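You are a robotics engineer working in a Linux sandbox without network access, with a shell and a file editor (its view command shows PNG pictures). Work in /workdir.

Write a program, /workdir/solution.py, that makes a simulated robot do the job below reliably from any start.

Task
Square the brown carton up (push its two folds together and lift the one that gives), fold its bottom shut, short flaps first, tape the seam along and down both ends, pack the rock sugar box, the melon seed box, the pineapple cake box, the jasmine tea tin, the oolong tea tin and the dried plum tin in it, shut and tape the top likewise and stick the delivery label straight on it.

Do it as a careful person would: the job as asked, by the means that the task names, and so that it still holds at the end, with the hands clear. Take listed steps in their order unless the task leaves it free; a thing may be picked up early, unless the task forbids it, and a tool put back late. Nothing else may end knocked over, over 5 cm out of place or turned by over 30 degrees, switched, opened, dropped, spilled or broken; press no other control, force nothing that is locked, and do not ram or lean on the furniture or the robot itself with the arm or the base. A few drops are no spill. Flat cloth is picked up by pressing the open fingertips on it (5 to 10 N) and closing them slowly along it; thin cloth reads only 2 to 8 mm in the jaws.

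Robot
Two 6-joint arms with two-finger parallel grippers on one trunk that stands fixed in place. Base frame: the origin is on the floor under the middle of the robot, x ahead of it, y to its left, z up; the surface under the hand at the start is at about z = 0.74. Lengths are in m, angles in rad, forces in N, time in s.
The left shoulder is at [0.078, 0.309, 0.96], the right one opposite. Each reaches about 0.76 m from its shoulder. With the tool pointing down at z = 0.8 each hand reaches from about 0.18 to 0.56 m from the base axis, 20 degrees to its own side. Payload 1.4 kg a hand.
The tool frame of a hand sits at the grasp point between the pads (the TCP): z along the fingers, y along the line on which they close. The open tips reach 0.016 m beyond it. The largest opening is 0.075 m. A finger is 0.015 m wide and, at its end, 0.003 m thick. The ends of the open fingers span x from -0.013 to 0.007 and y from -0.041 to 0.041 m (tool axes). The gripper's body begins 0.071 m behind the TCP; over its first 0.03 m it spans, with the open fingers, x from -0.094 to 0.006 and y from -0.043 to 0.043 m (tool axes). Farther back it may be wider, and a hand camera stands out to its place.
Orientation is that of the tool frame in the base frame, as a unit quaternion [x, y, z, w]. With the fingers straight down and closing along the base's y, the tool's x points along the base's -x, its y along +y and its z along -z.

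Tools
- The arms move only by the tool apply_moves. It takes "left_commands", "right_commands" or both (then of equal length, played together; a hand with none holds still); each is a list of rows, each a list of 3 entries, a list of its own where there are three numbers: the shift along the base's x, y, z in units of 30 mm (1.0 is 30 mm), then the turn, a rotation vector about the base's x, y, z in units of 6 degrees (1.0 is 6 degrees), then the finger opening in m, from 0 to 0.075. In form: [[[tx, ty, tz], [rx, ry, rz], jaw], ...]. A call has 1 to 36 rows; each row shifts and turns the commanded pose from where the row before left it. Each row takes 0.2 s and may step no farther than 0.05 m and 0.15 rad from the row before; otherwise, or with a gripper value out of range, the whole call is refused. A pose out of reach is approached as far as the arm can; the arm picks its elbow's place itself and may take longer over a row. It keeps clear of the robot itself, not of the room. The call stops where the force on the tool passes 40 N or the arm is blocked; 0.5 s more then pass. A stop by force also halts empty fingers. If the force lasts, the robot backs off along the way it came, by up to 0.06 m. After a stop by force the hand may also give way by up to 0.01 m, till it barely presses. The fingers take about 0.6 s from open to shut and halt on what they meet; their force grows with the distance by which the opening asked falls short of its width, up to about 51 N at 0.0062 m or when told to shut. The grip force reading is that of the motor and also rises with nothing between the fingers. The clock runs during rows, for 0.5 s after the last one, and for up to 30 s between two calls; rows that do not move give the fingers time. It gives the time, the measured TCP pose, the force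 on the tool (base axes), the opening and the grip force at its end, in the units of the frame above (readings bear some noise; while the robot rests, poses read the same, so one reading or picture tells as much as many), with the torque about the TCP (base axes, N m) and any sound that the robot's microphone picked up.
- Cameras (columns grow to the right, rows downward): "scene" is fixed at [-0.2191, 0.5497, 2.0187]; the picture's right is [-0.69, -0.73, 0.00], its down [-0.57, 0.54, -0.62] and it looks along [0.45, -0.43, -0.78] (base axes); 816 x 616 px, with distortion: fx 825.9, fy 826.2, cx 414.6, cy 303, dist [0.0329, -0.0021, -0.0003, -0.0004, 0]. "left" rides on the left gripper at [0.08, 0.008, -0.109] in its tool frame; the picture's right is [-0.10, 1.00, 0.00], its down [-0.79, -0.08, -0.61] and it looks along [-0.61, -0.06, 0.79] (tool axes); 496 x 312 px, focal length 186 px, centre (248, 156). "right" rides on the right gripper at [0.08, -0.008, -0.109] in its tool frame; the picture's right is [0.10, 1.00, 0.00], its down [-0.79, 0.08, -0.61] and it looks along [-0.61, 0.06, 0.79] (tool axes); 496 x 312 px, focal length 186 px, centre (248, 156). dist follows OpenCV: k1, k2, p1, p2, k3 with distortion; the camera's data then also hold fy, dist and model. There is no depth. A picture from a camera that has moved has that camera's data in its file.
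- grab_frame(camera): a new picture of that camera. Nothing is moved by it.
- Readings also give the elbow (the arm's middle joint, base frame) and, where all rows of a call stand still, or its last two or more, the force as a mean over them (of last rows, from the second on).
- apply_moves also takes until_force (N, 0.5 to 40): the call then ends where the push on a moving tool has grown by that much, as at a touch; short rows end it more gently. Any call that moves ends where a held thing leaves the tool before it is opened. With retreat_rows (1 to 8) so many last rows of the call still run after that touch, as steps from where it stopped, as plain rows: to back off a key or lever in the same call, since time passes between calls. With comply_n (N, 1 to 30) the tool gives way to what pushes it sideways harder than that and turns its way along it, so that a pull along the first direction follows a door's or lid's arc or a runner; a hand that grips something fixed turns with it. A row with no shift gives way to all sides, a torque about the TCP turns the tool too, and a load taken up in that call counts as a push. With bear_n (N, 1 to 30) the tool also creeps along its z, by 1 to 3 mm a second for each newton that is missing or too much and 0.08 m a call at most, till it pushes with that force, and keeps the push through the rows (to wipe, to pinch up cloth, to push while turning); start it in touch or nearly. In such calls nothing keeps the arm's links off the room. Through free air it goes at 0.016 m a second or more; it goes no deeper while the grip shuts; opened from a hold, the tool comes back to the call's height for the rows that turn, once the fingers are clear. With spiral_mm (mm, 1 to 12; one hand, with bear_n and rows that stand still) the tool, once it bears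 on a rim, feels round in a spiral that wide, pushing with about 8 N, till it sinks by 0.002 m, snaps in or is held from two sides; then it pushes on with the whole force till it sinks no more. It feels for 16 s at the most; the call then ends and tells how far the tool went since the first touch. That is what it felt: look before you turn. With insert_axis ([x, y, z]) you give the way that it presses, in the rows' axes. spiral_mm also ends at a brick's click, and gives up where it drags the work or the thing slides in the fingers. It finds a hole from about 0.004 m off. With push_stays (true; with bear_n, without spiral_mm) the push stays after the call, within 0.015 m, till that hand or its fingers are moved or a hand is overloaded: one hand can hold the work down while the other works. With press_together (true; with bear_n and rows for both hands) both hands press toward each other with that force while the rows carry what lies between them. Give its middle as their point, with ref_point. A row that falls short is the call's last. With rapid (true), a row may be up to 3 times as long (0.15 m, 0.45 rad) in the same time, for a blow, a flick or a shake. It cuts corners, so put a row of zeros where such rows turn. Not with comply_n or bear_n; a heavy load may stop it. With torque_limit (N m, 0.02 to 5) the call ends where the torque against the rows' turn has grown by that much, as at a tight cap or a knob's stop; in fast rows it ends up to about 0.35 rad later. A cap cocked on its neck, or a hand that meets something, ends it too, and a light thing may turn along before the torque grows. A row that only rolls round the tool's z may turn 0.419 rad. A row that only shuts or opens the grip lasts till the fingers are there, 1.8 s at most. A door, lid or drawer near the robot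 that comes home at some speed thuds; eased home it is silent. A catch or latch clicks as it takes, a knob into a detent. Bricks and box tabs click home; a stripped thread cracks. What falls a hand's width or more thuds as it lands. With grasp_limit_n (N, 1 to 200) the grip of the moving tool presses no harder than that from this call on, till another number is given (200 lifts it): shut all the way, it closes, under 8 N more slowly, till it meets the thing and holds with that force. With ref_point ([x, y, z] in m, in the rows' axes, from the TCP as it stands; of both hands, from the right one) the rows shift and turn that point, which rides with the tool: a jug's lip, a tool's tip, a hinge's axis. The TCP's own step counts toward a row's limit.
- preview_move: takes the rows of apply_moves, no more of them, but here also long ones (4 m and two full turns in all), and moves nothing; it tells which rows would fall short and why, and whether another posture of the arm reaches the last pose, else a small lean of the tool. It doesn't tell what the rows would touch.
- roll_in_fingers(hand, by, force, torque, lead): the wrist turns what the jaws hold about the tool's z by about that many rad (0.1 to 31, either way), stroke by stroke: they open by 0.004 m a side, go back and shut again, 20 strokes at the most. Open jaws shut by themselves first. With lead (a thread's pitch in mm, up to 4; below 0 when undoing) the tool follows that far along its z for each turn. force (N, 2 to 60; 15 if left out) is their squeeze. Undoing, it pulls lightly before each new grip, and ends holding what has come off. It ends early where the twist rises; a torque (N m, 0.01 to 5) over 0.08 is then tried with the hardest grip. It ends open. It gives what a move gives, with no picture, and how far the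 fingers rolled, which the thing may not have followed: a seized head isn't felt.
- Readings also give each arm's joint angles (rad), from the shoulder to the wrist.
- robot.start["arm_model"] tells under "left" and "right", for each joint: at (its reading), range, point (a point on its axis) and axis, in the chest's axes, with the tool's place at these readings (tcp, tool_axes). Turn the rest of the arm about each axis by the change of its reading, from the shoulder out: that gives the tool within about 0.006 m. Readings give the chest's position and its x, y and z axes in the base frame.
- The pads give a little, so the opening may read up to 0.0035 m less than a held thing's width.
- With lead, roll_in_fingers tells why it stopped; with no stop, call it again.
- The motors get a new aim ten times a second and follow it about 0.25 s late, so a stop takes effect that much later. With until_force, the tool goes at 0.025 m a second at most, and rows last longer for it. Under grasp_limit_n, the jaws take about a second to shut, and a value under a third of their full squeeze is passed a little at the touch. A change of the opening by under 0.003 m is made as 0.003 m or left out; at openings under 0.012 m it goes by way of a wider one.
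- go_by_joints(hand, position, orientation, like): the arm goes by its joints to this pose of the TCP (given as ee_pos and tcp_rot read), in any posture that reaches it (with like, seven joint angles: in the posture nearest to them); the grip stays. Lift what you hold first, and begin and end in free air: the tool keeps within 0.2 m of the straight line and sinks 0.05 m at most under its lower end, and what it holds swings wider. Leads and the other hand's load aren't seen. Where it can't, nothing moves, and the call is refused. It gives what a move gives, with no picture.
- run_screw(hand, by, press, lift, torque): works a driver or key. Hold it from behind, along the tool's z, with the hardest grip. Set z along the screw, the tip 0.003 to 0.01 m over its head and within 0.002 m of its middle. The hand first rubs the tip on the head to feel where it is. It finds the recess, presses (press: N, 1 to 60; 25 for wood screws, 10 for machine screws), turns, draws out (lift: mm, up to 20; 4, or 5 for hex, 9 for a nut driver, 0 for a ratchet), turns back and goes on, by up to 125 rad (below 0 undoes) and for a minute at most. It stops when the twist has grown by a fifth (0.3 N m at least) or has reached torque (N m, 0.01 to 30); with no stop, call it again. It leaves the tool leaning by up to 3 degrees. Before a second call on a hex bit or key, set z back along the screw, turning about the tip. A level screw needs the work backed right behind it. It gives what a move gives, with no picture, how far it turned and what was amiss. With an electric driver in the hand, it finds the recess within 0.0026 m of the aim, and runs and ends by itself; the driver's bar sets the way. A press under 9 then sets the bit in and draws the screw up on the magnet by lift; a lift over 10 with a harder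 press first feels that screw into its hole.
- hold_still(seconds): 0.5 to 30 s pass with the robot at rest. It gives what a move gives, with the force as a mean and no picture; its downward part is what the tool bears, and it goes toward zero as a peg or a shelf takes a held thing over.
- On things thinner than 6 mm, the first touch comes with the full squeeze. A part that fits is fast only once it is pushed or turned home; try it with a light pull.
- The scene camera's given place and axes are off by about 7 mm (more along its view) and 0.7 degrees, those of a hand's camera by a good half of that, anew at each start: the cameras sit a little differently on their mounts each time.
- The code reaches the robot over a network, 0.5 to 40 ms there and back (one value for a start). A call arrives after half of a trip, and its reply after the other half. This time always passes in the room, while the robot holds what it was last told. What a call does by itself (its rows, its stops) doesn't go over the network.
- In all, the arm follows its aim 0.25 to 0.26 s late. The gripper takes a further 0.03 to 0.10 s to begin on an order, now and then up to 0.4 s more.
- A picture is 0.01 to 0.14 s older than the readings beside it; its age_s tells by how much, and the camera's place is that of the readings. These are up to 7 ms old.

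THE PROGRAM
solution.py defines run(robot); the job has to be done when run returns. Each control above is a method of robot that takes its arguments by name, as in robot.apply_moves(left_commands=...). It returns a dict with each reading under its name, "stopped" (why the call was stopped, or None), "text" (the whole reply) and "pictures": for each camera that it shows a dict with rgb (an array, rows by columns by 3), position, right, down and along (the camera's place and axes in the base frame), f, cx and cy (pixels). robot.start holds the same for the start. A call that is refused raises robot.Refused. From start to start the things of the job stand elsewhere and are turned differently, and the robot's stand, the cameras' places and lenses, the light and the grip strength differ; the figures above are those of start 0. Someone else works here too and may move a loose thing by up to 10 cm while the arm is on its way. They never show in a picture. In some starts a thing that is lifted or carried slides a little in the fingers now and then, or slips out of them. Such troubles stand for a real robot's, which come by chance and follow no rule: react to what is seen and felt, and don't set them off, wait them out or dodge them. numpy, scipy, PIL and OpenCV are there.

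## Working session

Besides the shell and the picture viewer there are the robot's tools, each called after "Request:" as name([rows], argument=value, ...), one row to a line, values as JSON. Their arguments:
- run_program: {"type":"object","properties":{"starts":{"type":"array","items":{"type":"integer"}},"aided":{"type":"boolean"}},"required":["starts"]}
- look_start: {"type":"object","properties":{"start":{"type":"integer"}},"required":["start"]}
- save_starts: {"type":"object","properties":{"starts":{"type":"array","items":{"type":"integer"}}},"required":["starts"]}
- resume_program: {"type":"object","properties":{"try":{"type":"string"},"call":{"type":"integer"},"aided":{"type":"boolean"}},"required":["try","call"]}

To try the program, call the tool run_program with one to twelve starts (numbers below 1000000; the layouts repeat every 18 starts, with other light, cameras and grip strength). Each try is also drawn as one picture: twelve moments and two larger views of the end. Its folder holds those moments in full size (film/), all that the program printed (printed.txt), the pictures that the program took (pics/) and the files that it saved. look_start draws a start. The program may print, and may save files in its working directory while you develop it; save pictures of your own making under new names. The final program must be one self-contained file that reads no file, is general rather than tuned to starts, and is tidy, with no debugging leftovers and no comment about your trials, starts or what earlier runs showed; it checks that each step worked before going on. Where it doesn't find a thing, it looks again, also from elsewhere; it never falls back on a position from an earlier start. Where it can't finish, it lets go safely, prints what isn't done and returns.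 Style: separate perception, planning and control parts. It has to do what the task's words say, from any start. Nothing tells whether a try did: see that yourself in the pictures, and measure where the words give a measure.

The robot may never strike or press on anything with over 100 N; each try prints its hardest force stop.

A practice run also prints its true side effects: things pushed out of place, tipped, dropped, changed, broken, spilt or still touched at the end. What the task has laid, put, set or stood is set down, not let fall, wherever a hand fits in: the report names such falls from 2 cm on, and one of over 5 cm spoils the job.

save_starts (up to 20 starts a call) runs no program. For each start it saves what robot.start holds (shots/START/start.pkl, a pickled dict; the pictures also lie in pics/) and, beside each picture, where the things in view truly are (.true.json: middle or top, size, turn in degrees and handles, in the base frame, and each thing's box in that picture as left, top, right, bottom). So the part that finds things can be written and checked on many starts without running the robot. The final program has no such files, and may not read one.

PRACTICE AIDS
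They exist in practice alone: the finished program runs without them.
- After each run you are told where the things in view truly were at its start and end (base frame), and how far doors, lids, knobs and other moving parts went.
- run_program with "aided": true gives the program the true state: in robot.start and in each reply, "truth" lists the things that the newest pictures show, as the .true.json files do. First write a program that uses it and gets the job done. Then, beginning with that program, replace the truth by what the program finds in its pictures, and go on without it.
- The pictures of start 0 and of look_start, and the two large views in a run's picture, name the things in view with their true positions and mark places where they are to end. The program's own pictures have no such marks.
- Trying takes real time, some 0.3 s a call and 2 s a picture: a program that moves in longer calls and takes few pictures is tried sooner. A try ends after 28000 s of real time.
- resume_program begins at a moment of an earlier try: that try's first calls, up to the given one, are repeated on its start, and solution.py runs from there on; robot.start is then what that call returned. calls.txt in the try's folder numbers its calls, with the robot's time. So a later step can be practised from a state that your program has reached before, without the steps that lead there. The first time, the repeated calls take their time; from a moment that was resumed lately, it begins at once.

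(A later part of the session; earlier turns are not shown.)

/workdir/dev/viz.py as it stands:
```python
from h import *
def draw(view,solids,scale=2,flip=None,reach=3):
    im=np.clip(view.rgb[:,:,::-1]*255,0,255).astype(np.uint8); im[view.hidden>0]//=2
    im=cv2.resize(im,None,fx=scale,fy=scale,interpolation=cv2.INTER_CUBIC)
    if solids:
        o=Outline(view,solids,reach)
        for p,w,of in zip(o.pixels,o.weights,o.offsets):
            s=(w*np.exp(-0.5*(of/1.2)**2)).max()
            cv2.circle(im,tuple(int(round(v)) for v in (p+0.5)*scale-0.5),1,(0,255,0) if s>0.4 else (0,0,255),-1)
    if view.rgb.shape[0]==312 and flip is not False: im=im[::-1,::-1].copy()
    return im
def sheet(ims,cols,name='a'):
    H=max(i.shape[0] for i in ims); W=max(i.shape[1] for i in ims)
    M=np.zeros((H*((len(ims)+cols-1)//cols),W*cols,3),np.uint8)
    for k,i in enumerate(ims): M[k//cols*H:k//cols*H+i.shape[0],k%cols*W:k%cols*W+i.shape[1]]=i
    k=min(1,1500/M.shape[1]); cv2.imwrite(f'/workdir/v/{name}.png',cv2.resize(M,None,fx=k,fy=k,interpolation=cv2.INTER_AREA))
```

```bash
cd /workdir && cat src/i_setup.py src/g_control.py
```

```text
# ======================================================================================
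# The job: setting the carton up, shutting and taping it
# ======================================================================================

MIDDLE = vec(0.39, -0.14, TABLE)        # where both hands work well on the carton
TAPING_PLACE = vec(0.44, -0.14, TABLE)
FOLDED = {LEFT: 72, RIGHT: 45, FAR: 33, NEAR: 33}   # a flap that rests at this angle is folded well enough


class Setting(Workplace):
    """The steps that are done to the carton. Each goes on from what is seen, so that it can be tried again."""

    tape_begun = False      # whether the seam that is worked on may have some tape on it

    def make_room(self, work, place, yaw, leeway, enough, planner=None):
        """Slide the carton to where some work is comfortable, and on from there if it ends too far off."""
        for share in (1, 0.6, 0.3):
            station = (planner or self.planner()).station(self.carton, place, yaw, leeway, work, share * enough)
            if station is self.carton:
                return
            for goal in self.planner().route(self.carton, station):
                self.manoeuvre(shifting(self.carton, moved_to(self.carton, goal)), 'move the carton')
                self.inspect()

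    def square_up(self):
        if self.carton.lying and self.carton.shear < 68:
            self.make_room(lambda c: [(squaring(c), c)], MIDDLE - 0.02 * Y, -96, 20, 0.4)
            self.manoeuvre(squaring(self.carton), 'square the carton up')
            if self.inspect(*self.shapes).shear < 68:
                raise Trouble('the carton is not square yet')

    def roll(self):
        self.make_room(lambda c: [(rolling(c), c)], MIDDLE, -88, 20, 0.35)
        before = self.carton
        self.manoeuvre(rolling(before), 'roll the carton')
        if self.inspect(before).lying == before.lying:
            raise Trouble('the carton has not rolled')

    def stand_up(self):
        if self.carton.lying:
            self.square_up()
            self.roll()

    def turn_over(self):
        while self.carton.lying or not self.carton.taped:
            self.roll()

    def fold_short_flaps(self):
        """Goods under the right flap keep it from being bent in as far as the left one."""
        farthest = {RIGHT: 92 if self.packed else 135, LEFT: 135}
        due = [side for side in farthest if self.carton.flaps[side] < FOLDED[side]]
        for i, side in enumerate(due):
            self.make_room(lambda c: [(folding_short(c, later, farthest[later]), c) for later in due[i:]],
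                           MIDDLE + 0.03 * Y, -88, 25, 0.2 if i else 0.35)
            self.manoeuvre(folding_short(self.carton, side, farthest[side]), f'fold the {side} flap')
            if self.inspect().flaps[side] < FOLDED[side]:
                raise Trouble(f'the {side} flap has sprung back')

    def fold_long_flaps(self):
        due = [side for side in (FAR, NEAR) if self.carton.flaps[side] < FOLDED[side]]
        for i, side in enumerate(due):
            self.make_room(lambda c: [(folding_long(c, later), c) for later in due[i:]], TAPING_PLACE, -55, 32,
                           0.2 if i else 0.35)
            self.manoeuvre(folding_long(self.carton, side), f'fold the {side} flap')
            if self.inspect().flaps[side] < FOLDED[side]:
                raise Trouble(f'the {side} flap has sprung back')

    def slide_gun(self, goal):
        self.manoeuvre(nudging_gun(self.things['gun'], goal), 'turn the tape gun', 'gun')
        self.park(RIGHT)
        self.find('gun', RIGHT)

    def take_gun(self):
        """Take the gun up for taping; returns how it lay."""
        arms = self.arms
        staging = gun_staging(self.planner('gun'), self.find('gun', RIGHT))
        if staging is not self.things['gun']:
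            self.slide_gun(staging)
        self.manoeuvre(taking_gun(self.things['gun']), 'take the tape gun', 'gun')
        grasp, arms.load[RIGHT] = arms.here(RIGHT), TAPING_GRIP.load()
        self.perform([move(RIGHT, grasp.shifted(0.01 * Z), grasp.shifted(0.06 * Z), rows=4, width=HANDLE_WIDTH)])
        return self.things.pop('gun')

    def put_gun_down(self, gun):
        """Lay the gun back as it lay. If it has slipped out of the fingers, that is where to look for it."""
        arms, down = self.arms, TAPING_GRIP.waypoint(*gun.pose())
        if arms.width(RIGHT) < HANDLE_WIDTH[0] / 2:
            arms.load[RIGHT], self.things['gun'] = None, gun
            return
        self.park(LEFT)
        self.perform([reach(RIGHT, down.shifted(0.06 * Z)), move(RIGHT, down.shifted(0.012 * Z), rows=4, exact=True),
                      move(RIGHT, down.shifted(0.002 * Z), rows=4)])
        arms.load[RIGHT], self.things['gun'] = None, gun
        self.perform([move(RIGHT, down, rows=4), release(RIGHT, replace(down, jaw=0.05)),
                      move(RIGHT, down.shifted(0.085 * Z, jaw=0.05))])

    def is_taped(self):
        """Whether tape shows all along the seam and down both ends."""
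        for spots, facing in self.carton.tape_spots():
            covered = np.zeros(len(spots), bool)
            for view in self.views_of(spots, facing):
                covered |= tape_shown(view, self.carton, spots, facing)
                if covered.all():
                    break
            if covered.mean() < 0.8:
                return False
        return True

    def lay_tape(self):
        """With the gun in hand, run it over the seam. Where tape lies already, none is heard to come off the roll."""
        arms, sound = self.arms, None if self.tape_begun else 'rip'
        self.tape_begun, arms.sounds = True, []
        self.manoeuvre(taping_on(self.carton, sound), 'tape the seam')
        sunk = (on_seam(self.carton, up=ROLLER_RADIUS) - TAPING_GRIP.roller(*arms.pose(RIGHT)))[2]
        self.manoeuvre(taping_off(self.carton, sound, sunk), 'tape the left end', floor=-0.5)

    def tape(self):
        if not (self.carton.is_shut() and self.is_taped()):
            self.fold_long_flaps()
            planner = self.planner('carton', 'gun')
            planner.loads = {LEFT: None, RIGHT: TAPING_GRIP.load()}
            self.make_room(lambda c: [(taping_on(c), c), (taping_off(c), c.with_flaps(**SHUT))], TAPING_PLACE, -46, 18, 0.45,
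                           planner)
            gun = self.take_gun()
            try:
                self.lay_tape()
            except Trouble:
                self.draw_back(RIGHT)
                self.back_off(LEFT)
                raise
            finally:
                self.put_gun_down(gun)
            if not self.inspect(self.carton.with_flaps(near=55, far=55)).is_shut() or not self.is_taped():
                raise Trouble('the seam is not taped')
        self.tape_begun = False

    def put_gun_home(self):
        gun, home = self.find('gun', RIGHT), self.gun_home
        if norm(gun.place - home.place) > 0.025 or abs(wrap(gun.yaw - home.yaw)) > 18:
            self.slide_gun(home)


# ======================================================================================
# Control
# ======================================================================================

class Slipped(Trouble):
    """A held thing has left the fingers."""


class Arms:
    """Moves the two arms through waypoints and keeps the newest readings."""

    def __init__(self, robot):
        self.robot = robot
        self.reply = robot.start
        self.arm = {hand: Arm(hand) for hand in SIDE}
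        self.load = {hand: None for hand in SIDE}
        self.command = {hand: (*self.read_pose(hand), self.width(hand)) for hand in SIDE}
        self.sounds = []

    # ---- readings

    def read_pose(self, hand):
        return vec(*self.reply[hand + '_ee_pos']), Rotation.from_quat(self.reply[hand + '_tcp_rot']).as_matrix()

    def pose(self, hand):
        return self.arm[hand].pose(self.joints(hand))

    def tip(self, hand):
        p, R = self.pose(hand)
        return p + R @ TIP

    def joints(self, hand):
        return np.delete(vec(*self.reply[hand + '_joint angles']), 2)

    def width(self, hand):
        return self.reply[hand + '_width']

    def force(self, hand):
        """The force that the tool exerts, beyond carrying its load."""
        felt = vec(*self.reply.get(hand + '_mean force', self.reply[hand + '_ft_force']))
        return -felt - (self.load[hand].weight * Z if self.load[hand] else 0)

    def balls(self, hand):
        return self.arm[hand].balls(self.joints(hand), self.width(hand), self.load[hand])

    def here(self, hand, **changes):
        return replace(Waypoint(*self.pose(hand), self.command[hand][2]), **changes)

    def picture(self, camera):
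        reply = self.robot.grab_frame(camera=camera)
        self.reply = {**self.reply, **reply}
        return reply['pictures'][camera]

    def heard(self, sound):
        """Whether this sound came since the last time of asking."""
        found = any(sound in line for line in self.sounds)
        self.sounds = [line for line in self.sounds if sound not in line]
        return found

    # ---- rows

    def _call(self, method, **arguments):
        try:
            self.reply = getattr(self.robot, method)(**arguments)
        except self.robot.Refused as refusal:
            raise Trouble(f'move refused: {refusal}') from None
        self.sounds += [line for line in self.reply['text'].split('\n') if 'heard' in line]
        return self.reply

    def _play(self, paths):
        """Send commanded poses (p, R, jaw), one a row; the shorter path waits at its end."""
        length = max(map(len, paths.values()))
        paths = {hand: path + path[-1:] * (length - len(path)) for hand, path in paths.items()}
        for first in range(0, length, 36):
            commands = {}
            for hand, path in paths.items():
                part = [self.command[hand]] + path[first:first + 36]
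                commands[hand + '_commands'] = [
                    [((b[0] - a[0]) / 0.03).tolist(), (np.degrees(to_rotvec(b[1] @ a[1].T)) / 6).tolist(),
                     float(np.clip(b[2], 0, OPEN))] for a, b in zip(part, part[1:])]
            reply = self._call('apply_moves', **commands)
            for hand, path in paths.items():
                self.command[hand] = path[min(first + 36, length) - 1]
            if reply['stopped'] or 'out of reach' in reply['text']:
                for hand in SIDE if reply['stopped'] else paths:
                    self.command[hand] = (*self.read_pose(hand), self.command[hand][2])
                why = reply['stopped'] or next(line for line in reply['text'].split('\n') if 'out of reach' in line)
                raise (Slipped if 'left the tool' in why else Trouble)(why.split(';')[0])

    def _command_for(self, hand, waypoint):
        q, room = self.arm[hand].aims(waypoint, self.load[hand])
        if room < -0.08:
            raise Trouble(f'a pose is out of reach of the {hand} arm')
        return (*ideal_pose(hand, np.clip(q, JOINT_MIN + 0.01, JOINT_MAX - 0.01)), waypoint.jaw)

    @staticmethod
    def _rows_needed(a, b, speed):
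        return max(norm(b[0] - a[0]) / min(0.2 * speed, 0.045),
                   norm(to_rotvec(b[1] @ a[1].T)) / min(0.8 * speed, 0.135))

    # ---- moves

    def follow(self, speed=0.1, rows=1, **chains):
        """Take one hand, or both in step, along straight lines through their waypoints."""
        last = dict(self.command)
        paths = {hand: [] for hand in chains}
        for i in range(max(map(len, chains.values()))):
            goals = {hand: self._command_for(hand, chain[min(i, len(chain) - 1)]) for hand, chain in chains.items()}
            count = max(rows, *(math.ceil(self._rows_needed(last[hand], goals[hand], speed)) for hand in chains))
            for hand, (p, R, jaw) in goals.items():
                p0, R0, jaw0 = last[hand]
                w = to_rotvec(R @ R0.T)
                paths[hand] += [(p0 + (p - p0) * t, from_rotvec(w * t) @ R0, jaw)
                                for t in np.arange(1, count + 1) / count]
                last[hand] = (p, R, jaw)
        self._play(paths)

    def go(self, hand, *waypoints, speed=0.1, rows=1):
        self.follow(speed, rows, **{hand: waypoints})

    def by_joints(self, hand, postures, jaw, speed=0.22):
        """Move through joint postures, evenly in the joints between them."""
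        path, last = [], self.command[hand]
        for a, b in zip(postures, postures[1:]):
            t = 0.0
            while t < 1:
                step = 1 - t
                while True:
                    command = self._command_for(hand, Waypoint(*self.arm[hand].pose(a + (b - a) * (t + step)), jaw))
                    if self._rows_needed(last, command, speed) <= 1 or step < 1e-3:
                        break
                    step *= 0.8
                path.append(command)
                last, t = command, t + step + 1e-9
        self._play({hand: path})

    def settle(self, goals, level=False):
        """Take out what friction leaves of the hands' errors; hands that slide a thing keep their pressure on it."""
        for _ in range(3 + level):
            shifts = {hand: goal.p - self.pose(hand)[0] for hand, goal in goals.items()}
            spins = {hand: to_rotvec(goal.R @ self.pose(hand)[1].T) for hand, goal in goals.items()}
            if level:
                spread = unit(goals[LEFT].p - goals[RIGHT].p) if len(goals) == 2 else NONE
                squeeze = sum(SIDE[hand] * shifts[hand] for hand in goals) @ spread / 2 * spread
                shifts = {hand: at_height(shifts[hand] - SIDE[hand] * squeeze, 0) for hand in goals}
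                spins = {hand: spins[hand] * Z * (len(goals) == 1) for hand in goals}
            shift, spin = (max(map(norm, errors.values())) for errors in (shifts, spins))
            if shift < 0.002 + 0.001 * level and spin < 0.02 or shift > 0.03 or spin > 0.13:
                return
            self._play({hand: [(self.command[hand][0] + 0.8 * shifts[hand], from_rotvec(0.8 * spins[hand]) @ self.command[hand][1],
                                self.command[hand][2])] for hand in goals})

    def grip(self, hand, jaw, limit=None):
        """Open or shut the fingers where they are; returns the opening reached."""
        if limit is not None:
            self._call('apply_moves', grasp_limit_n=limit,
                       **{hand + '_commands': [[[0, 0, 0], [0, 0, 0], self.command[hand][2]]]})
        self._play({hand: [(*self.command[hand][:2], jaw)] * 3})
        return self.width(hand)

    def relax(self, *hands):
        """Stop pushing, without moving."""
        self.follow(0.15, 2, **{hand: [self.here(hand)] for hand in hands})

    def wait(self, seconds):
        self._call('hold_still', seconds=seconds)


class Eyes:
    """Takes pictures, balances their colours and marks where the robot stands in them."""

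    def __init__(self, arms):
        self.arms = arms
        self.calibration = Calibration()
        self.gains = {camera: [] for camera in (LEFT, RIGHT, SCENE)}

    def adopt(self, calibration):
        self.calibration, self.arms.arm = calibration, calibration.arm

    def shoot(self, camera):
        arms = self.arms
        shot = Shot(camera, View.of(arms.picture(camera)), None if camera == SCENE else arms.joints(camera))
        view = self.calibration.view(shot)
        for hand in SIDE:
            if hand == camera:
                view.hide_own_hand(*arms.pose(hand), arms.width(hand))
            else:
                view.hide_balls(arms.balls(hand))
        for part in (HEAD, MAST, TRUNK):
            view.hide(part.corners(), 4)
        gains = table_gains(view)
        if gains is not None and len(self.gains[camera]) < 9:
            self.gains[camera].append(gains)
        if self.gains[camera]:
            view.rgb *= np.median(self.gains[camera], axis=0)
        return shot

    def look(self, camera):
        return self.calibration.view(self.shoot(camera))
```

```bash
cd /workdir && cat dev/tp.py dev/drv.py dev/go.sh dev/ed.py
```

```text
"""taping experiments"""
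from drv import *
import viz
def gun_pose(p,R): return p - R @ TAPING_GRIP.R.T @ TAPING_GRIP.p, R @ TAPING_GRIP.R.T
def prep(w,a):
    w.fold_long_flaps()
    planner = w.planner('carton', 'gun'); planner.loads = {LEFT: None, RIGHT: TAPING_GRIP.load()}
    w.make_room(lambda c: [(taping_on(c), c),(taping_off(c), c.with_flaps(**SHUT))], TAPING_PLACE, -46, 18, 0.45, planner)
def cc(c,p): return np.round(np.array([-(p-c.top())@c.along,(p-c.top())@c.across,(p-c.top())[2]])*1e3).astype(int)
def rol(p,R): g,G=gun_pose(p,R); return g+G@GUN_ROLLER,round(np.degrees(np.arctan2(-G[2,0],1e-9+np.hypot(*G[:2,0]))))
def trace(w,pics=()):
    a=w.arms; follow=a.follow; n=[0]; w.shots=[]
    def f(speed=0.1,rows=1,**chains):
        for ws in zip(*chains.values()):
            k=len(a.sounds); follow(speed,rows,**{h:[x] for h,x in zip(chains,ws)}); c=w.carton; s=''
            for h,x in zip(chains,ws):
                if h==RIGHT: (p,r),(p0,r0)=rol(*a.pose(h)),rol(x.p,x.R); s+=f' R{cc(c,p0)}{r0} e{cc(c,p)-cc(c,p0)}{r-r0}'
                else: s+=f' L{cc(c,x.p+x.R@TIP)} e{cc(c,a.tip(h))-cc(c,x.p+x.R@TIP)}'
                F=a.force(h); s+=f' F{np.round([-F@c.along,F@c.across,F[2]]).astype(int)}'
            print(n[0],' '.join(s.split()),''.join(x.split('heard')[1][:12] for x in a.sounds[k:]))
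            if n[0] in pics: w.shots.append(w.eyes.look(SCENE)); print('   ',tstate(w),gun_err(w))
            n[0]+=1
    a.follow=f
def gun_err(w):
    t=w.arms.robot.T['red tape gun']; g,G=gun_pose(*w.arms.pose(RIGHT)); return 'gun e',np.round((t['centre']-g)@G*1e3).astype(int).tolist(),t['tilt']
def sheet(w,size=0.22):
    ims=[]
    for v in w.shots:
        c=v.project(w.carton.top()[None])[0].astype(int); im=(np.clip(v.rgb,0,1)*255).astype(np.uint8); im=np.pad(im,((200,200),(200,200),(0,0)))
        ims.append(cv2.resize(im[c[1]+200-125:c[1]+200+125,c[0]+200-125:c[0]+200+125],(500,500)))
    if not ims: return
    while len(ims)%3: ims.append(0*ims[0])
    cv2.imwrite('sheet.png',np.vstack([np.hstack(ims[i:i+3]) for i in range(0,len(ims),3)])[:,:,::-1])
    del w.shots
def tape_once(pics):
    def exp(w,a):
        w.gun=w.take_gun(); w.eyes.look(SCENE); print(gun_err(w)); trace(w,pics)
        try: w.lay_tape()
        finally: sheet(w); del a.follow
        w.put_gun_down(w.gun); print(w.inspect().is_shut(),w.is_taped())
    return exp
def creep(w,a):
    w.gun=w.take_gun(); w.eyes.look(SCENE); print('lifted',gun_err(w),a.width(RIGHT),a.reply['right_gripper_force'])
    a.wait(4); w.eyes.look(SCENE); print('waited',gun_err(w),a.width(RIGHT))
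    h=a.here(RIGHT)
    for sp in (0.1,0.22,0.22):
        a.go(RIGHT,h.shifted(0.06*Z),h,h.shifted(0.06*Z),h,speed=sp); w.eyes.look(SCENE); print('shaken',sp,gun_err(w),a.width(RIGHT))
def first_legs(n,pics):
    def exp(w,a):
        legs,_=w.planner().choose(taping_on(w.carton), w.carton); trace(w,pics)
        try: w.perform(legs[:n])
        finally: sheet(w); del a.follow
    return exp
def rel(w):
    w.eyes.look(SCENE); t=w.arms.robot.T['red tape gun']; g,G=gun_pose(*w.arms.pose(RIGHT))
    return ' '.join(map(str,np.round((t['centre']-g)@G*1e3).astype(int)))+f" t{t['tilt']-np.degrees(np.arccos(G[2,2])):.0f} w{w.arms.width(RIGHT)*1e3:.1f}"
def lowcarry(w,a):
    for k in range(5):
        n0=a.robot.n
        try:
            gun=w.take_gun(); s=f'{k} F{a.reply["right_gripper_force"]:.0f} lifted '+rel(w); h=a.here(RIGHT).shifted(-0.02*Z)
            for j in range(3):
                try: a.go(RIGHT,h.shifted(vec(-0.06,0.03,0)),h,h.shifted(vec(-0.06,0.03,0.06)),h,h.shifted(vec(-0.06,0.03,0)),h,speed=0.15); s+=' | '+rel(w)
                except Slipped as e: s+=f' | {e}'; break
            print(s); w.put_gun_down(gun)
        except Trouble as e: print(k,'T',e); w.things.setdefault('gun',w.gun_home); w.back_off(RIGHT)
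        w.park(RIGHT)
def sq_trace(w,a):
    w.make_room(lambda c: [(squaring(c), c)], MIDDLE - 0.02 * Y, -96, 20, 0.4)
    legs,r=w.planner().choose(squaring(w.carton),w.carton); w.perform(legs[:3]); leg=legs[3]; c=w.carton
    w.eyes.look(SCENE); t=a.robot.T['brown carton']; print('rating',round(r,2),'carton err',((c.wall(NEAR)[0] if isinstance(c,Carton) else c.place-0.075*heading(c.yaw))-t['centre']).round(3))
    for i,(l,r) in enumerate(zip(leg.chains[LEFT],leg.chains[RIGHT])):
        a.follow(leg.speed,leg.rows,left=[l],right=[r]); w.eyes.look(SCENE); T=a.robot.T; al=heading(c.yaw)
        f=lambda v,k=1e3:np.round(np.array([-v@al,v[2]])*k).astype(int)
        print(i,'sh',T['brown carton left wall']['now'],'t',T['brown carton']['tilt'],'R',f(a.tip(RIGHT)-c.fold(RIGHT)),'e',f(a.pose(RIGHT)[0]-r.p),'F',f(a.force(RIGHT),1),'L',f(a.tip(LEFT)-c.fold(LEFT)),f(a.force(LEFT),1))
def sq_prep(w,a): w.make_room(lambda c: [(squaring(c), c)], MIDDLE - 0.02 * Y, -96, 20, 0.4)
def shear_now(w):
    T=w.arms.robot.T
    for k in [k for k in T if 'wall' in k]: del T[k]
    z0=T['brown carton']; z0['tilt']=-1
    for cam in (SCENE,RIGHT,LEFT):
        w.arms.picture(cam); s=[(t['now'] if 'back' not in k else 180-t['now'],) for k,t in T.items() if 'wall' in k]
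        if s: return f"{s[0][0]:.1f}"
    return '?'
def sq_var(variants):
  def exp(w,a):
    flat=w.carton.flattened(); along=heading(flat.yaw)
    for rz,rlean,llean,bear,H in variants:
        def L(push): return replace(pressing(flat.fold(LEFT)-0.008*along,inward(LEFT,flat.yaw,llean,10),0),force=0.85*push*along-(3+push/3)*(push>0)*Z)
        def Rr(up,push,b=0): return fingertip(flat.fold(RIGHT)+0.004*along+(rz+up)*1e-3*Z,inward(RIGHT,flat.yaw,rlean,20),-push*along-b*Z)
        try:
            if variants[0]==(rz,rlean,llean,bear,H): w.perform([reach(LEFT,L(0).shifted(0.07*Z)),reach(RIGHT,Rr(70,0).shifted(0.012*along))])
            w.perform([both({LEFT:L(0).shifted(0.008*Z-0.003*along),RIGHT:Rr(0,0).shifted(0.012*along)},exact=True)])
            s=f'{rz,rlean,llean,bear,H}:'
            for up,push,see in ((0,3,0),(0,15,0),(0,H,1),(8,H,1),(16,H,1)):
                a.follow(0.08,4,left=[L(push)],right=[Rr(up,push,bear*(push>3))])
                if see: s+=f" [{shear_now(w)} z{(a.tip(RIGHT)[2]-TABLE)*1e3:.0f} F{-a.force(RIGHT)@along:.0f}]"
            a.follow(0.1,3,left=[L(15),L(3),L(0).shifted(0.01*Z-0.003*along)],right=[Rr(0,15),Rr(0,0),Rr(0,0).shifted(0.012*along)])
            print(s,'rest',shear_now(w))
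        except Trouble as e: print('T',e); a.relax(*SIDE)
  return exp
"""drive the job's steps with checkpoints"""
from h import *
from cal import errs
def tstate(w):
    t=w.arms.robot.T; c=t.get('brown carton')
    if not c: return ''
    g=lambda n:t.get('brown carton '+n,{}).get('now',-1)
    return f"{np.round(np.array(c['centre'])*1e3).astype(int)} y{c['yaw']:.0f} t{c['tilt']} sh{g('left wall'):.0f} "+' '.join(e[0].upper()+''.join(f" {g(s+' '+e+' flap'):.0f}" for s in('left','right','front','back')) for e in('bottom','top'))
def belief(c):
    return f"{np.round(c.wall(NEAR)[0]*1e3).astype(int) if isinstance(c,Carton) else np.round((c.place-0.075*heading(c.yaw))*1e3).astype(int)} y{c.yaw:.0f} sh{c.shear:.0f} "+(' '.join(f'{v:.0f}' for v in c.flaps.values()) if isinstance(c,Carton) else '')
def instrument(w,verbose):
    perform,inspect=w.perform,w.inspect
    def p(legs,name='carton'):
        for i,leg in enumerate(legs):
            try: perform([leg],name)
            except Trouble: print('   at leg',i,'of',len(legs),tstate(w),*[((w.arms.pose(h)[0]-c[-1].p)*1e3).round() for h,c in leg.chains.items()],*[w.arms.width(h) for h in leg.chains]); raise
            if verbose and leg.speed and (verbose>1 or leg.after or leg.sound): print('  ',i,tstate(w),*[f"{h[0]} e{((w.arms.pose(h)[0]-c[-1].p)*1e3).round().astype(int)} F{w.arms.force(h).round().astype(int)}" for h,c in leg.chains.items()])
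    def ins(*a,**k):
        c=inspect(*a,**k)
        if verbose: print('   saw',belief(c),'| true',tstate(w))
        return c
    w.perform,w.inspect=p,ins
def save(w,name):
    keep={k:w.__dict__.pop(k) for k in ('perform','inspect','recover')}
    import io,contextlib
    with contextlib.redirect_stdout(io.StringIO()): wsave(w,name)
    w.__dict__.update(keep)
ALL='survey square_up stand_up fold_short_flaps tape turn_over pack fold_short_flaps tape put_gun_home stick_label let_go'.split()
def where(e): return ' < '.join(f'{f.name}:{f.lineno}' for f in traceback.extract_tb(e.__traceback__)[:0:-1] if 'full' in f.filename and f.name not in ('attempt','_play','follow','_call'))
def drive(robot,steps,start=None,verbose=1,tries=1,quiet=False):
    """steps: a list, or the index in ALL to go on from. Checkpoints are named by index then."""
    import contextlib
    if start and '{s}' in start: start=start.format(s=__import__('os').getcwd().split('start')[-1])
    w=wload(robot,start) if start else Job(Rec(robot)); watch(w); instrument(w,verbose)
    todo=[(str(i),s) for i,s in enumerate(ALL)][steps:] if isinstance(steps,int) else [((s if isinstance(s,str) else s.__name__).replace(' ','_'),s) for s in steps]
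    log=open('log.txt','w',buffering=1) if quiet else sys.stdout; end='DONE'; again=[]
    recover=w.recover
    def rec():
        again.append(w.arms.robot.n); print('   recover at call',w.arms.robot.n,tstate(w)); recover()
    w.recover=rec
    with contextlib.redirect_stdout(log):
      try:
        for name,step in todo:
            t0=time.process_time()
            if isinstance(step,str): n,*a=step.split(); w.attempt(getattr(w,n),*a,tries=tries)
            else: step(w,w.arms)
            save(w,name)
            print(name,step if isinstance(step,str) else '','call',w.arms.robot.n,f'cpu {time.process_time()-t0:.0f}',errs(w.things,w.arms.robot.T) if step=='survey' else tstate(w))
      except Trouble as e: end=f'TROUBLE in {name} {e} | {where(e)} call {w.arms.robot.n}'; save(w,'trouble')
      except Exception: end=''.join(traceback.format_exc().splitlines(True)[-4:])[-500:]+f' call {w.arms.robot.n}'; save(w,'trouble')
      finally: dump(w)
      if quiet: print(end)
    print(end,'recovered at',again)
#!/bin/bash
# go.sh "python args of drive"  -> writes solution.py
cd /workdir; python3 dev/build.py
cat > solution.py <<F
import sys; sys.path.insert(0,'/workdir/dev')
from drv import *
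$2
def run(robot): drive(robot,$1)
F
python3 -c "import solution"
def path(f): return f if '/' in f else '/workdir/src/'+f+('' if f.endswith('.py') else '.py')
def sub(f,a,b):
    f=path(f)
    s=open(f).read(); assert s.count(a)==1,(f,s.count(a),a[:60]); open(f,'w').write(s.replace(a,b))
def cut(f,a,z,b):
    """replace from the start of a up to the start of z (end of file if z is None)"""
    f=path(f)
    s=open(f).read(); assert s.count(a)==1,(f,s.count(a),a[:60]); i=s.index(a); j=len(s) if z is None else s.index(z,i+1); open(f,'w').write(s[:i]+b+s[j:])
```

```bash
cd /workdir; grep -n "BOARD\b.*=\|HALF_WIDTH.*=\|^TIP\|^STALL" src/*.py | head
```

```text
src/b_arm.py:9:TIP = vec(-0.003, 0, 0.016)                 # end of the fingers, in the tool frame
src/b_arm.py:18:STALL = 0.15                                # an arm that trails its command this far is stopped as blocked
src/b_arm.py:91:TIP_BALLS, BOTH_FINGERS = 6, 2 * len(FINGER_BALLS)
src/c_things.py:91:HALF_LENGTH, HALF_WIDTH = 0.1115, 0.0763    # from the middle of the carton to the middles of its walls
src/c_things.py:92:BOARD, FLAP = 0.0035, 0.075
```

```bash
cd /workdir && cat src/f0_plan.py src/b_arm.py
```

```text
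# ======================================================================================
# Planning: manoeuvres and where to do them
# ======================================================================================

class NoRoom(Trouble):
    """No place of the carton suits some work."""


@dataclass
class Leg:
    """A part of a manoeuvre: waypoints by hand, for one hand or for both in step."""
    chains: dict
    speed: float = 0.08     # 0 for any free way to the waypoint
    rows: int = 1           # at least so many to each waypoint
    exact: bool = False     # what friction leaves of the error is taken out at its end
    level: bool = False     # the same for hands that slide a thing over the table
    hold: float = 0.0       # seconds to stay at its end
    width: tuple = None     # the opening has to end between these
    slack: float = 0.04     # the hands have to end this near to their waypoints
    sound: str = None       # what has to be heard during it
    after: object = None    # how the thing that is worked on stands at its end
    swept: tuple = ()       # blocks that have to be clear of the other things
    comfort: float = 1.0    # it is rated no higher than this


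def reach(hand, waypoint):
    return Leg({hand: [waypoint]}, 0)


def move(hand, *waypoints, **details):
    return Leg({hand: list(waypoints)}, **details)


def both(*pairs, **details):
    return Leg({hand: [pair[hand] for pair in pairs] for hand in SIDE}, **details)


def pinch_card(hand, waypoint):
    return move(hand, replace(waypoint, jaw=0), rows=4, width=(0.0005, 0.007))


def release(hand, waypoint, **details):
    return move(hand, waypoint, rows=3, **details)


class Planner:
    """Rates manoeuvres with a thing, given the arms, their postures and loads, and the other things."""

    def __init__(self, arms, postures, loads, blocks, table):
        self.arms, self.loads, self.blocks, self.table = arms, loads, blocks, table
        self.resting = {hand: arms[hand].balls(postures[hand], OPEN, loads[hand]) + vec(0, 0, 0, 0.02) for hand in SIDE}
        self.rim = np.vstack([block.rim() for block in blocks + ROBOT_BODY])
        self.rim = self.rim[(self.rim[:, 2] > TABLE - 0.01) & (self.rim[:, 0] < 0.85)]

    def room_for(self, *blocks):
        return min(block.distance(self.rim).min() for block in blocks)

    def footing(self, carton):
        """How safely the carton stands there: on the table and clear of the other things."""
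        hull = carton.hull()
        stands_on = carton.place + (hull.corners() - hull.middle) * (0.5 if carton.lying else 1.0)
        return min(self.room_for(hull), self.table.room_at(stands_on).min()) / 0.025

    def rate(self, legs, thing, floor=0.0):
        """How comfortable a manoeuvre is, in joint room and clearance; the rating stops once it is under floor."""
        worst = min([leg.comfort for leg in legs] + [self.room_for(*leg.swept) / 0.02 for leg in legs if leg.swept])
        for leg in legs:
            for hand, chain in leg.chains.items():
                for waypoint in chain:
                    if worst < floor:
                        return worst
                    worst = min(worst, self.arms[hand].aims(waypoint, self.loads[hand])[1] / 0.3)
        balls, commanded, work = dict(self.resting), dict(self.resting), blocks_of([thing])
        for leg in legs:
            later = work if leg.after is None else blocks_of([leg.after])
            spaces = {hand: Space(self.arms[hand], self.blocks + work * (leg.speed == 0), None, self.loads[hand],
                                  work if later is work else ()) for hand in leg.chains}
            for waypoints in zip(*leg.chains.values()):
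                for (hand, space), w in zip(spaces.items(), waypoints):
                    if worst < floor:
                        return worst
                    q = space.arm.joints(w.p, w.R)[0]
                    space.others, balls[hand] = balls[OTHER[hand]], space.arm.balls(q, w.jaw, space.load)
                    worst = min(worst, space.clearance(q, w.jaw, leg.speed == 0) / 0.02)
                    commanded[hand] = balls[hand]
                    if norm(w.force) > 4:
                        commanded[hand] = space.arm.balls(space.arm.aims(w, space.load)[0], w.jaw)
                        worst = min(worst, allowed(commanded[hand], commanded[OTHER[hand]]) / 0.012)
            work = later
        return worst

    def choose(self, options, thing, floor=0.0, enough=0.6):
        """The first way that is comfortable enough or else the best, and its rating; None if none is above floor."""
        best = None
        for legs in options:
            rating = self.rate(legs, thing, floor)
            if rating > floor:
                best, floor = legs, rating
                if rating >= enough:
                    break
        return best, floor

    def station(self, carton, place, yaw, leeway, work, enough=0.5):
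        """Where the carton should stand for some work: where it is, or else as near to a place and yaw as is comfortable.

        work(carton) gives each manoeuvre that is to be done there as its options and the carton at its start.
        """
        stations = [replace(carton, place=vec(x, y, TABLE), yaw=yaw + spin) for x in np.arange(0.24, 0.58, 0.015)
                    for y in np.arange(-0.36, 0.06, 0.015) for spin in np.arange(-leeway, leeway + 1, leeway / 4)]
        stations.sort(key=lambda c: norm(c.place - place) + 0.003 * abs(c.yaw - yaw))
        best, floor = None, 0.0
        for station in [carton] + stations:
            rating = self.footing(station)
            for options, start in work(station) if rating > floor + 0.05 else ():
                legs, found = self.choose(options, start, floor + 0.05, min(rating, enough))
                rating = min(rating, found if legs else -1)
                if legs is None:
                    break
            if rating > floor + 0.05:
                best, floor = station, rating + 0.1 * (station is carton)
                if floor >= enough:
                    break
        if best is None:
            raise NoRoom('there is no room to work on the carton')
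        return best

    def route(self, carton, goal):
        """The places to slide the carton to, one after the other, so as to bring it to a goal."""
        def rating(a, b, floor):
            return self.choose(shifting(a, moved_to(a, b)), a, floor, 0.25)[1]

        best, floor = [goal], rating(carton, goal, 0.0)
        stops = [replace(carton, place=(carton.place + goal.place) / 2 + vec(x, y, 0), yaw=carton.yaw + t * (goal.yaw - carton.yaw))
                 for x in np.arange(-0.09, 0.04, 0.03) for y in np.arange(-0.09, 0.07, 0.03) for t in (0.5, 0.2, 0.8)]
        for stop in sorted(stops, key=lambda c: norm(c.place - carton.place) + norm(c.place - goal.place)):
            if floor < 0.2 and self.footing(stop) > floor + 0.05:
                found = rating(carton, stop, floor)
                found = min(found, rating(stop, goal, floor)) if found > floor else floor
                if found > floor:
                    best, floor = [stop, goal], found
        return best


# ======================================================================================
# Models: the arms
# ======================================================================================

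LEFT, RIGHT = 'left', 'right'
SIDE = {LEFT: 1, RIGHT: -1}
OTHER = {LEFT: RIGHT, RIGHT: LEFT}
OPEN = 0.075
TIP = vec(-0.003, 0, 0.016)                 # end of the fingers, in the tool frame
GRIPPING_PITCH = 54                         # from here on the fingers press with their rubber ends
CAMERA = vec(0.08, 0, -0.109)
WRIST_TO_TCP = vec(0.044, 0, 0.1664)
UPPER_ARM, FOREARM, WRIST_LINK = 0.264, vec(0.245, 0, 0.06), 0.074
FLANGE = np.array([[0, 0, 1], [0, 1, 0], [-1, 0, 0.0]])
JOINT_MIN = vec(-2.583, -1.536, 0.035, -1.536, 0.17, -2.059)   # joint 5 is kept off its singular ends
JOINT_MAX = vec(3.019, 2.059, 3.054, 1.536, 2.97, 2.059)
STIFFNESS = vec(80, 80, 80, 10, 10, 10)     # N m per radian
STALL = 0.15                                # an arm that trails its command this far is stopped as blocked
HEAD = Block(vec(-0.005, 0, 1.495), vec(0.07, 0.105, 0.05), np.eye(3))
TRUNK = Block(vec(0, 0, 0.86), vec(0.15, 0.4, 0.04), np.eye(3))
MAST = Block(vec(-0.03, 0, 1.2), vec(0.03, 0.03, 0.3), np.eye(3))


def arm_base(hand):
    return vec(0.06, 0.3 * SIDE[hand], 0.96)


def ideal_chain(hand, q):
    """Joint places, joint axes, the axes of the forearm and the pose of the tool, as the robot reckons them."""
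    s = SIDE[hand]
    A1 = from_rotvec(-s * q[0] * Z)
    A2 = A1 @ from_rotvec(q[1] * Y)
    A3 = A2 @ from_rotvec((q[2] - math.pi / 2) * Y)
    A4 = A3 @ from_rotvec(q[3] * Y)
    A5 = A4 @ from_rotvec(s * (q[4] - math.pi / 2) * Z)
    R = A5 @ from_rotvec(-s * q[5] * X) @ FLANGE
    shoulder = arm_base(hand) + 0.02 * A1[:, 0]
    elbow = shoulder + UPPER_ARM * A2[:, 2]
    bend = elbow + A3 @ FOREARM
    wrist = bend + WRIST_LINK * A4[:, 0]
    places = np.array([arm_base(hand), shoulder, elbow, bend, wrist, wrist])
    axes = np.array([-s * Z, A1[:, 1], A1[:, 1], A1[:, 1], s * A4[:, 2], -s * A5[:, 0]])
    return places, axes, A3, wrist + R @ WRIST_TO_TCP, R


def ideal_pose(hand, q):
    return ideal_chain(hand, q)[3:]


def ideal_joints(hand, p, R):
    """Joint angles for a tool pose, and how much farther the arm could stretch."""
    s = SIDE[hand]
    w = p - R @ WRIST_TO_TCP - arm_base(hand)
    swing = math.atan2(w[1], w[0])
    A = from_rotvec(swing * Z)
    z = A.T @ R[:, 2]
    yaw = math.asin(min(1, max(-1, z[1])))
    pitch = math.atan2(-z[2], z[0])
    if pitch < -math.pi / 2:
        pitch += 2 * math.pi
    out = math.hypot(w[0], w[1]) - 0.02 - WRIST_LINK * math.cos(pitch)
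    up = w[2] + WRIST_LINK * math.sin(pitch)
    span, lower = math.hypot(out, up), math.hypot(FOREARM[0], FOREARM[2])
    fold = math.acos(min(1, max(-1, (span ** 2 - UPPER_ARM ** 2 - lower ** 2) / (2 * UPPER_ARM * lower))))
    q2 = math.atan2(out, up) - math.atan2(lower * math.sin(fold), UPPER_ARM + lower * math.cos(fold))
    q3 = fold + math.atan2(FOREARM[2], FOREARM[0])
    B = (A @ from_rotvec(pitch * Y) @ from_rotvec(yaw * Z)).T @ R @ FLANGE.T
    q = vec(-s * swing, q2, q3, pitch - q2 - q3 + math.pi / 2, math.pi / 2 + s * yaw,
            -s * math.atan2(B[2, 1], B[1, 1]))
    return q, UPPER_ARM + lower - span


def joint_room(q):
    return min((q - JOINT_MIN).min(), (JOINT_MAX - q).min())


def sag(q):
    """How far the joints give under the arm's own weight without the motors reading it."""
    wrist = 1.1 * math.sin(q[1] + q[2] + q[3])
    elbow = wrist + 4.9 * math.sin(q[1] + q[2] - 0.24)
    return vec(0, 0.0014 * (elbow + 9 * math.sin(q[1])), 0.0014 * elbow, 0.0096 * wrist, 0, 0)


FINGER_BALLS = np.array([[-0.003, 0.001, 0.012, 0.004], [-0.007, 0.003, -0.002, 0.007], [-0.003, 0.005, -0.022, 0.009],
                         [-0.025, 0.005, -0.016, 0.009], [-0.005, 0.009, -0.042, 0.011], [-0.03, 0.008, -0.038, 0.012],
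                         [-0.055, 0.008, -0.037, 0.011]]
                        + [[x, 0.012, -0.06, 0.013] for x in (-0.005, -0.031, -0.057, -0.083)])
PALM_BALLS = np.array([[x, y, -0.088, 0.02] for x in (-0.076, -0.044, -0.012) for y in (-0.024, 0, 0.024)]
                      + [[-0.044, 0, -0.125, 0.034], [*CAMERA, 0.02], [0.045, 0, -0.125, 0.012],
                         [0.015, 0, -0.135, 0.012]])
TIP_BALLS, BOTH_FINGERS = 6, 2 * len(FINGER_BALLS)
CAMERA_BALL = BOTH_FINGERS + len(PALM_BALLS) - 3
FINGER_CORNERS = np.array([[x, y, 0.016] for x in (-0.013, 0.007) for y in (0, 0.003)]
                          + [[0.007, 0, -0.07], [0.007, 0.025, -0.07], [0.007, 0.025, -0.05], [-0.065, 0, -0.035],
                             [-0.065, 0.02, -0.05]])


def hand_balls(jaw):
    """The gripper as balls (x, y, z, radius) in the tool frame, the TIP_BALLS of the fingers' ends first."""
    finger = FINGER_BALLS + vec(0, jaw / 2, 0, 0)
    return np.vstack([np.stack([finger, finger * vec(1, -1, 1, 1)], axis=1).reshape(-1, 4), PALM_BALLS])


class Arm:
    """An arm as it truly stands, in terms of the joint angles that its motors read.

    Its errors are six joint offsets and the shift of the tool in a middling posture.
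    """

    def __init__(self, hand, errors=(0,) * 9):
        self.hand, self.offsets, self.shift = hand, vec(*errors[:6]), NONE
        middling = vec(0.38, 0.15 * SIDE[hand], 0.82)
        self.shift = middling + errors[6:9] - self.pose(ideal_joints(hand, middling, aim(0, 90))[0])[0]

    def chain(self, q):
        places, axes, forearm, p, R = ideal_chain(self.hand, q + self.offsets + sag(q))
        return places + self.shift, axes, forearm, p + self.shift, R

    def pose(self, q):
        return self.chain(q)[3:]

    def joints(self, p, R):
        """Joint angles for a tool pose, and the room left to the nearest limit (below 0: out of reach)."""
        q, stretch = ideal_joints(self.hand, p - self.shift, R)
        q = q - self.offsets - sag(q - self.offsets)
        return q, min(joint_room(q), 10 * stretch)

    def aims(self, waypoint, load=None):
        """The joint aims that make the soft arm hold a waypoint, and the room left to their limits."""
        q, room = self.joints(waypoint.p, waypoint.R)
        pushes = [(waypoint.force, waypoint.p if waypoint.point is None else waypoint.point)]
        if load is not None:
            pushes.append((load.weight * Z, waypoint.p + waypoint.R @ load.centre))
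        elif not waypoint.force.any() and not waypoint.torque.any():
            return q, room
        places, axes = self.chain(q)[:2]
        moments = sum(np.cross(point - places, force) for force, point in pushes) + waypoint.torque
        q = q + (axes * moments).sum(axis=1) / STIFFNESS
        return q, min(room, joint_room(q))

    def lead(self, waypoint):
        """How far the command has to lie beyond a waypoint for its force."""
        return norm(self.pose(self.aims(waypoint)[0])[0] - waypoint.p)

    def balls(self, q, jaw, load=None):
        """The gripper, what it holds and the links, as balls in the base frame."""
        (_, shoulder, elbow, bend, wrist, _), axes, forearm, p, R = self.chain(q)
        tool = hand_balls(jaw) if load is None else np.vstack([hand_balls(jaw), load.balls])
        root = elbow + FOREARM[2] * forearm[:, 2]
        links = [[*(wrist + out * SIDE[self.hand] * axes[4]), 0.033] for out in (0, 0.045, 0.077)] + [[*bend, 0.045]]
        links += [[*(root + (bend - root) * t), 0.038] for t in (0.8, 0.6, 0.4, 0.2)] + [[*(root + elbow) / 2, 0.06]]
        links += [[*(shoulder + (elbow - shoulder) * t), 0.045] for t in (0.75, 0.5, 0.25)] + [[*shoulder, 0.06]]
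        return np.vstack([np.column_stack([p + tool[:, :3] @ R.T, tool[:, 3]]), links])


@dataclass
class Load:
    """What a hand holds: its weight, centre of mass and balls, in the tool frame."""
    weight: float
    centre: np.ndarray
    balls: np.ndarray


@dataclass
class Waypoint:
    """Where the tool is to be, and the force (at a point) and torque that it is to exert there."""
    p: np.ndarray
    R: np.ndarray
    jaw: float = 0.0
    force: np.ndarray = field(default_factory=NONE.copy)
    point: np.ndarray = None
    torque: np.ndarray = field(default_factory=NONE.copy)

    def shifted(self, by, **changes):
        point = None if self.point is None else self.point + by
        return replace(self, p=self.p + by, point=point, **changes)

    def turned(self, Q, pivot, **changes):
        point = None if self.point is None else pivot + Q @ (self.point - pivot)
        return replace(self, p=pivot + Q @ (self.p - pivot), R=Q @ self.R, point=point, **changes)


def fingertip(point, R, force=NONE, jaw=0.0):
    """Waypoint that has the end of the fingers at a point."""
    return Waypoint(point - R @ TIP, R, jaw, force, point)


def pressing(point, R, push, jaw=0.0):
    """Waypoint that has the lowest corner of the fingers bear down on a point."""
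    return fingertip(point + 0.01 * abs(R[2, 0]) * Z, R, -push * Z, jaw)
```

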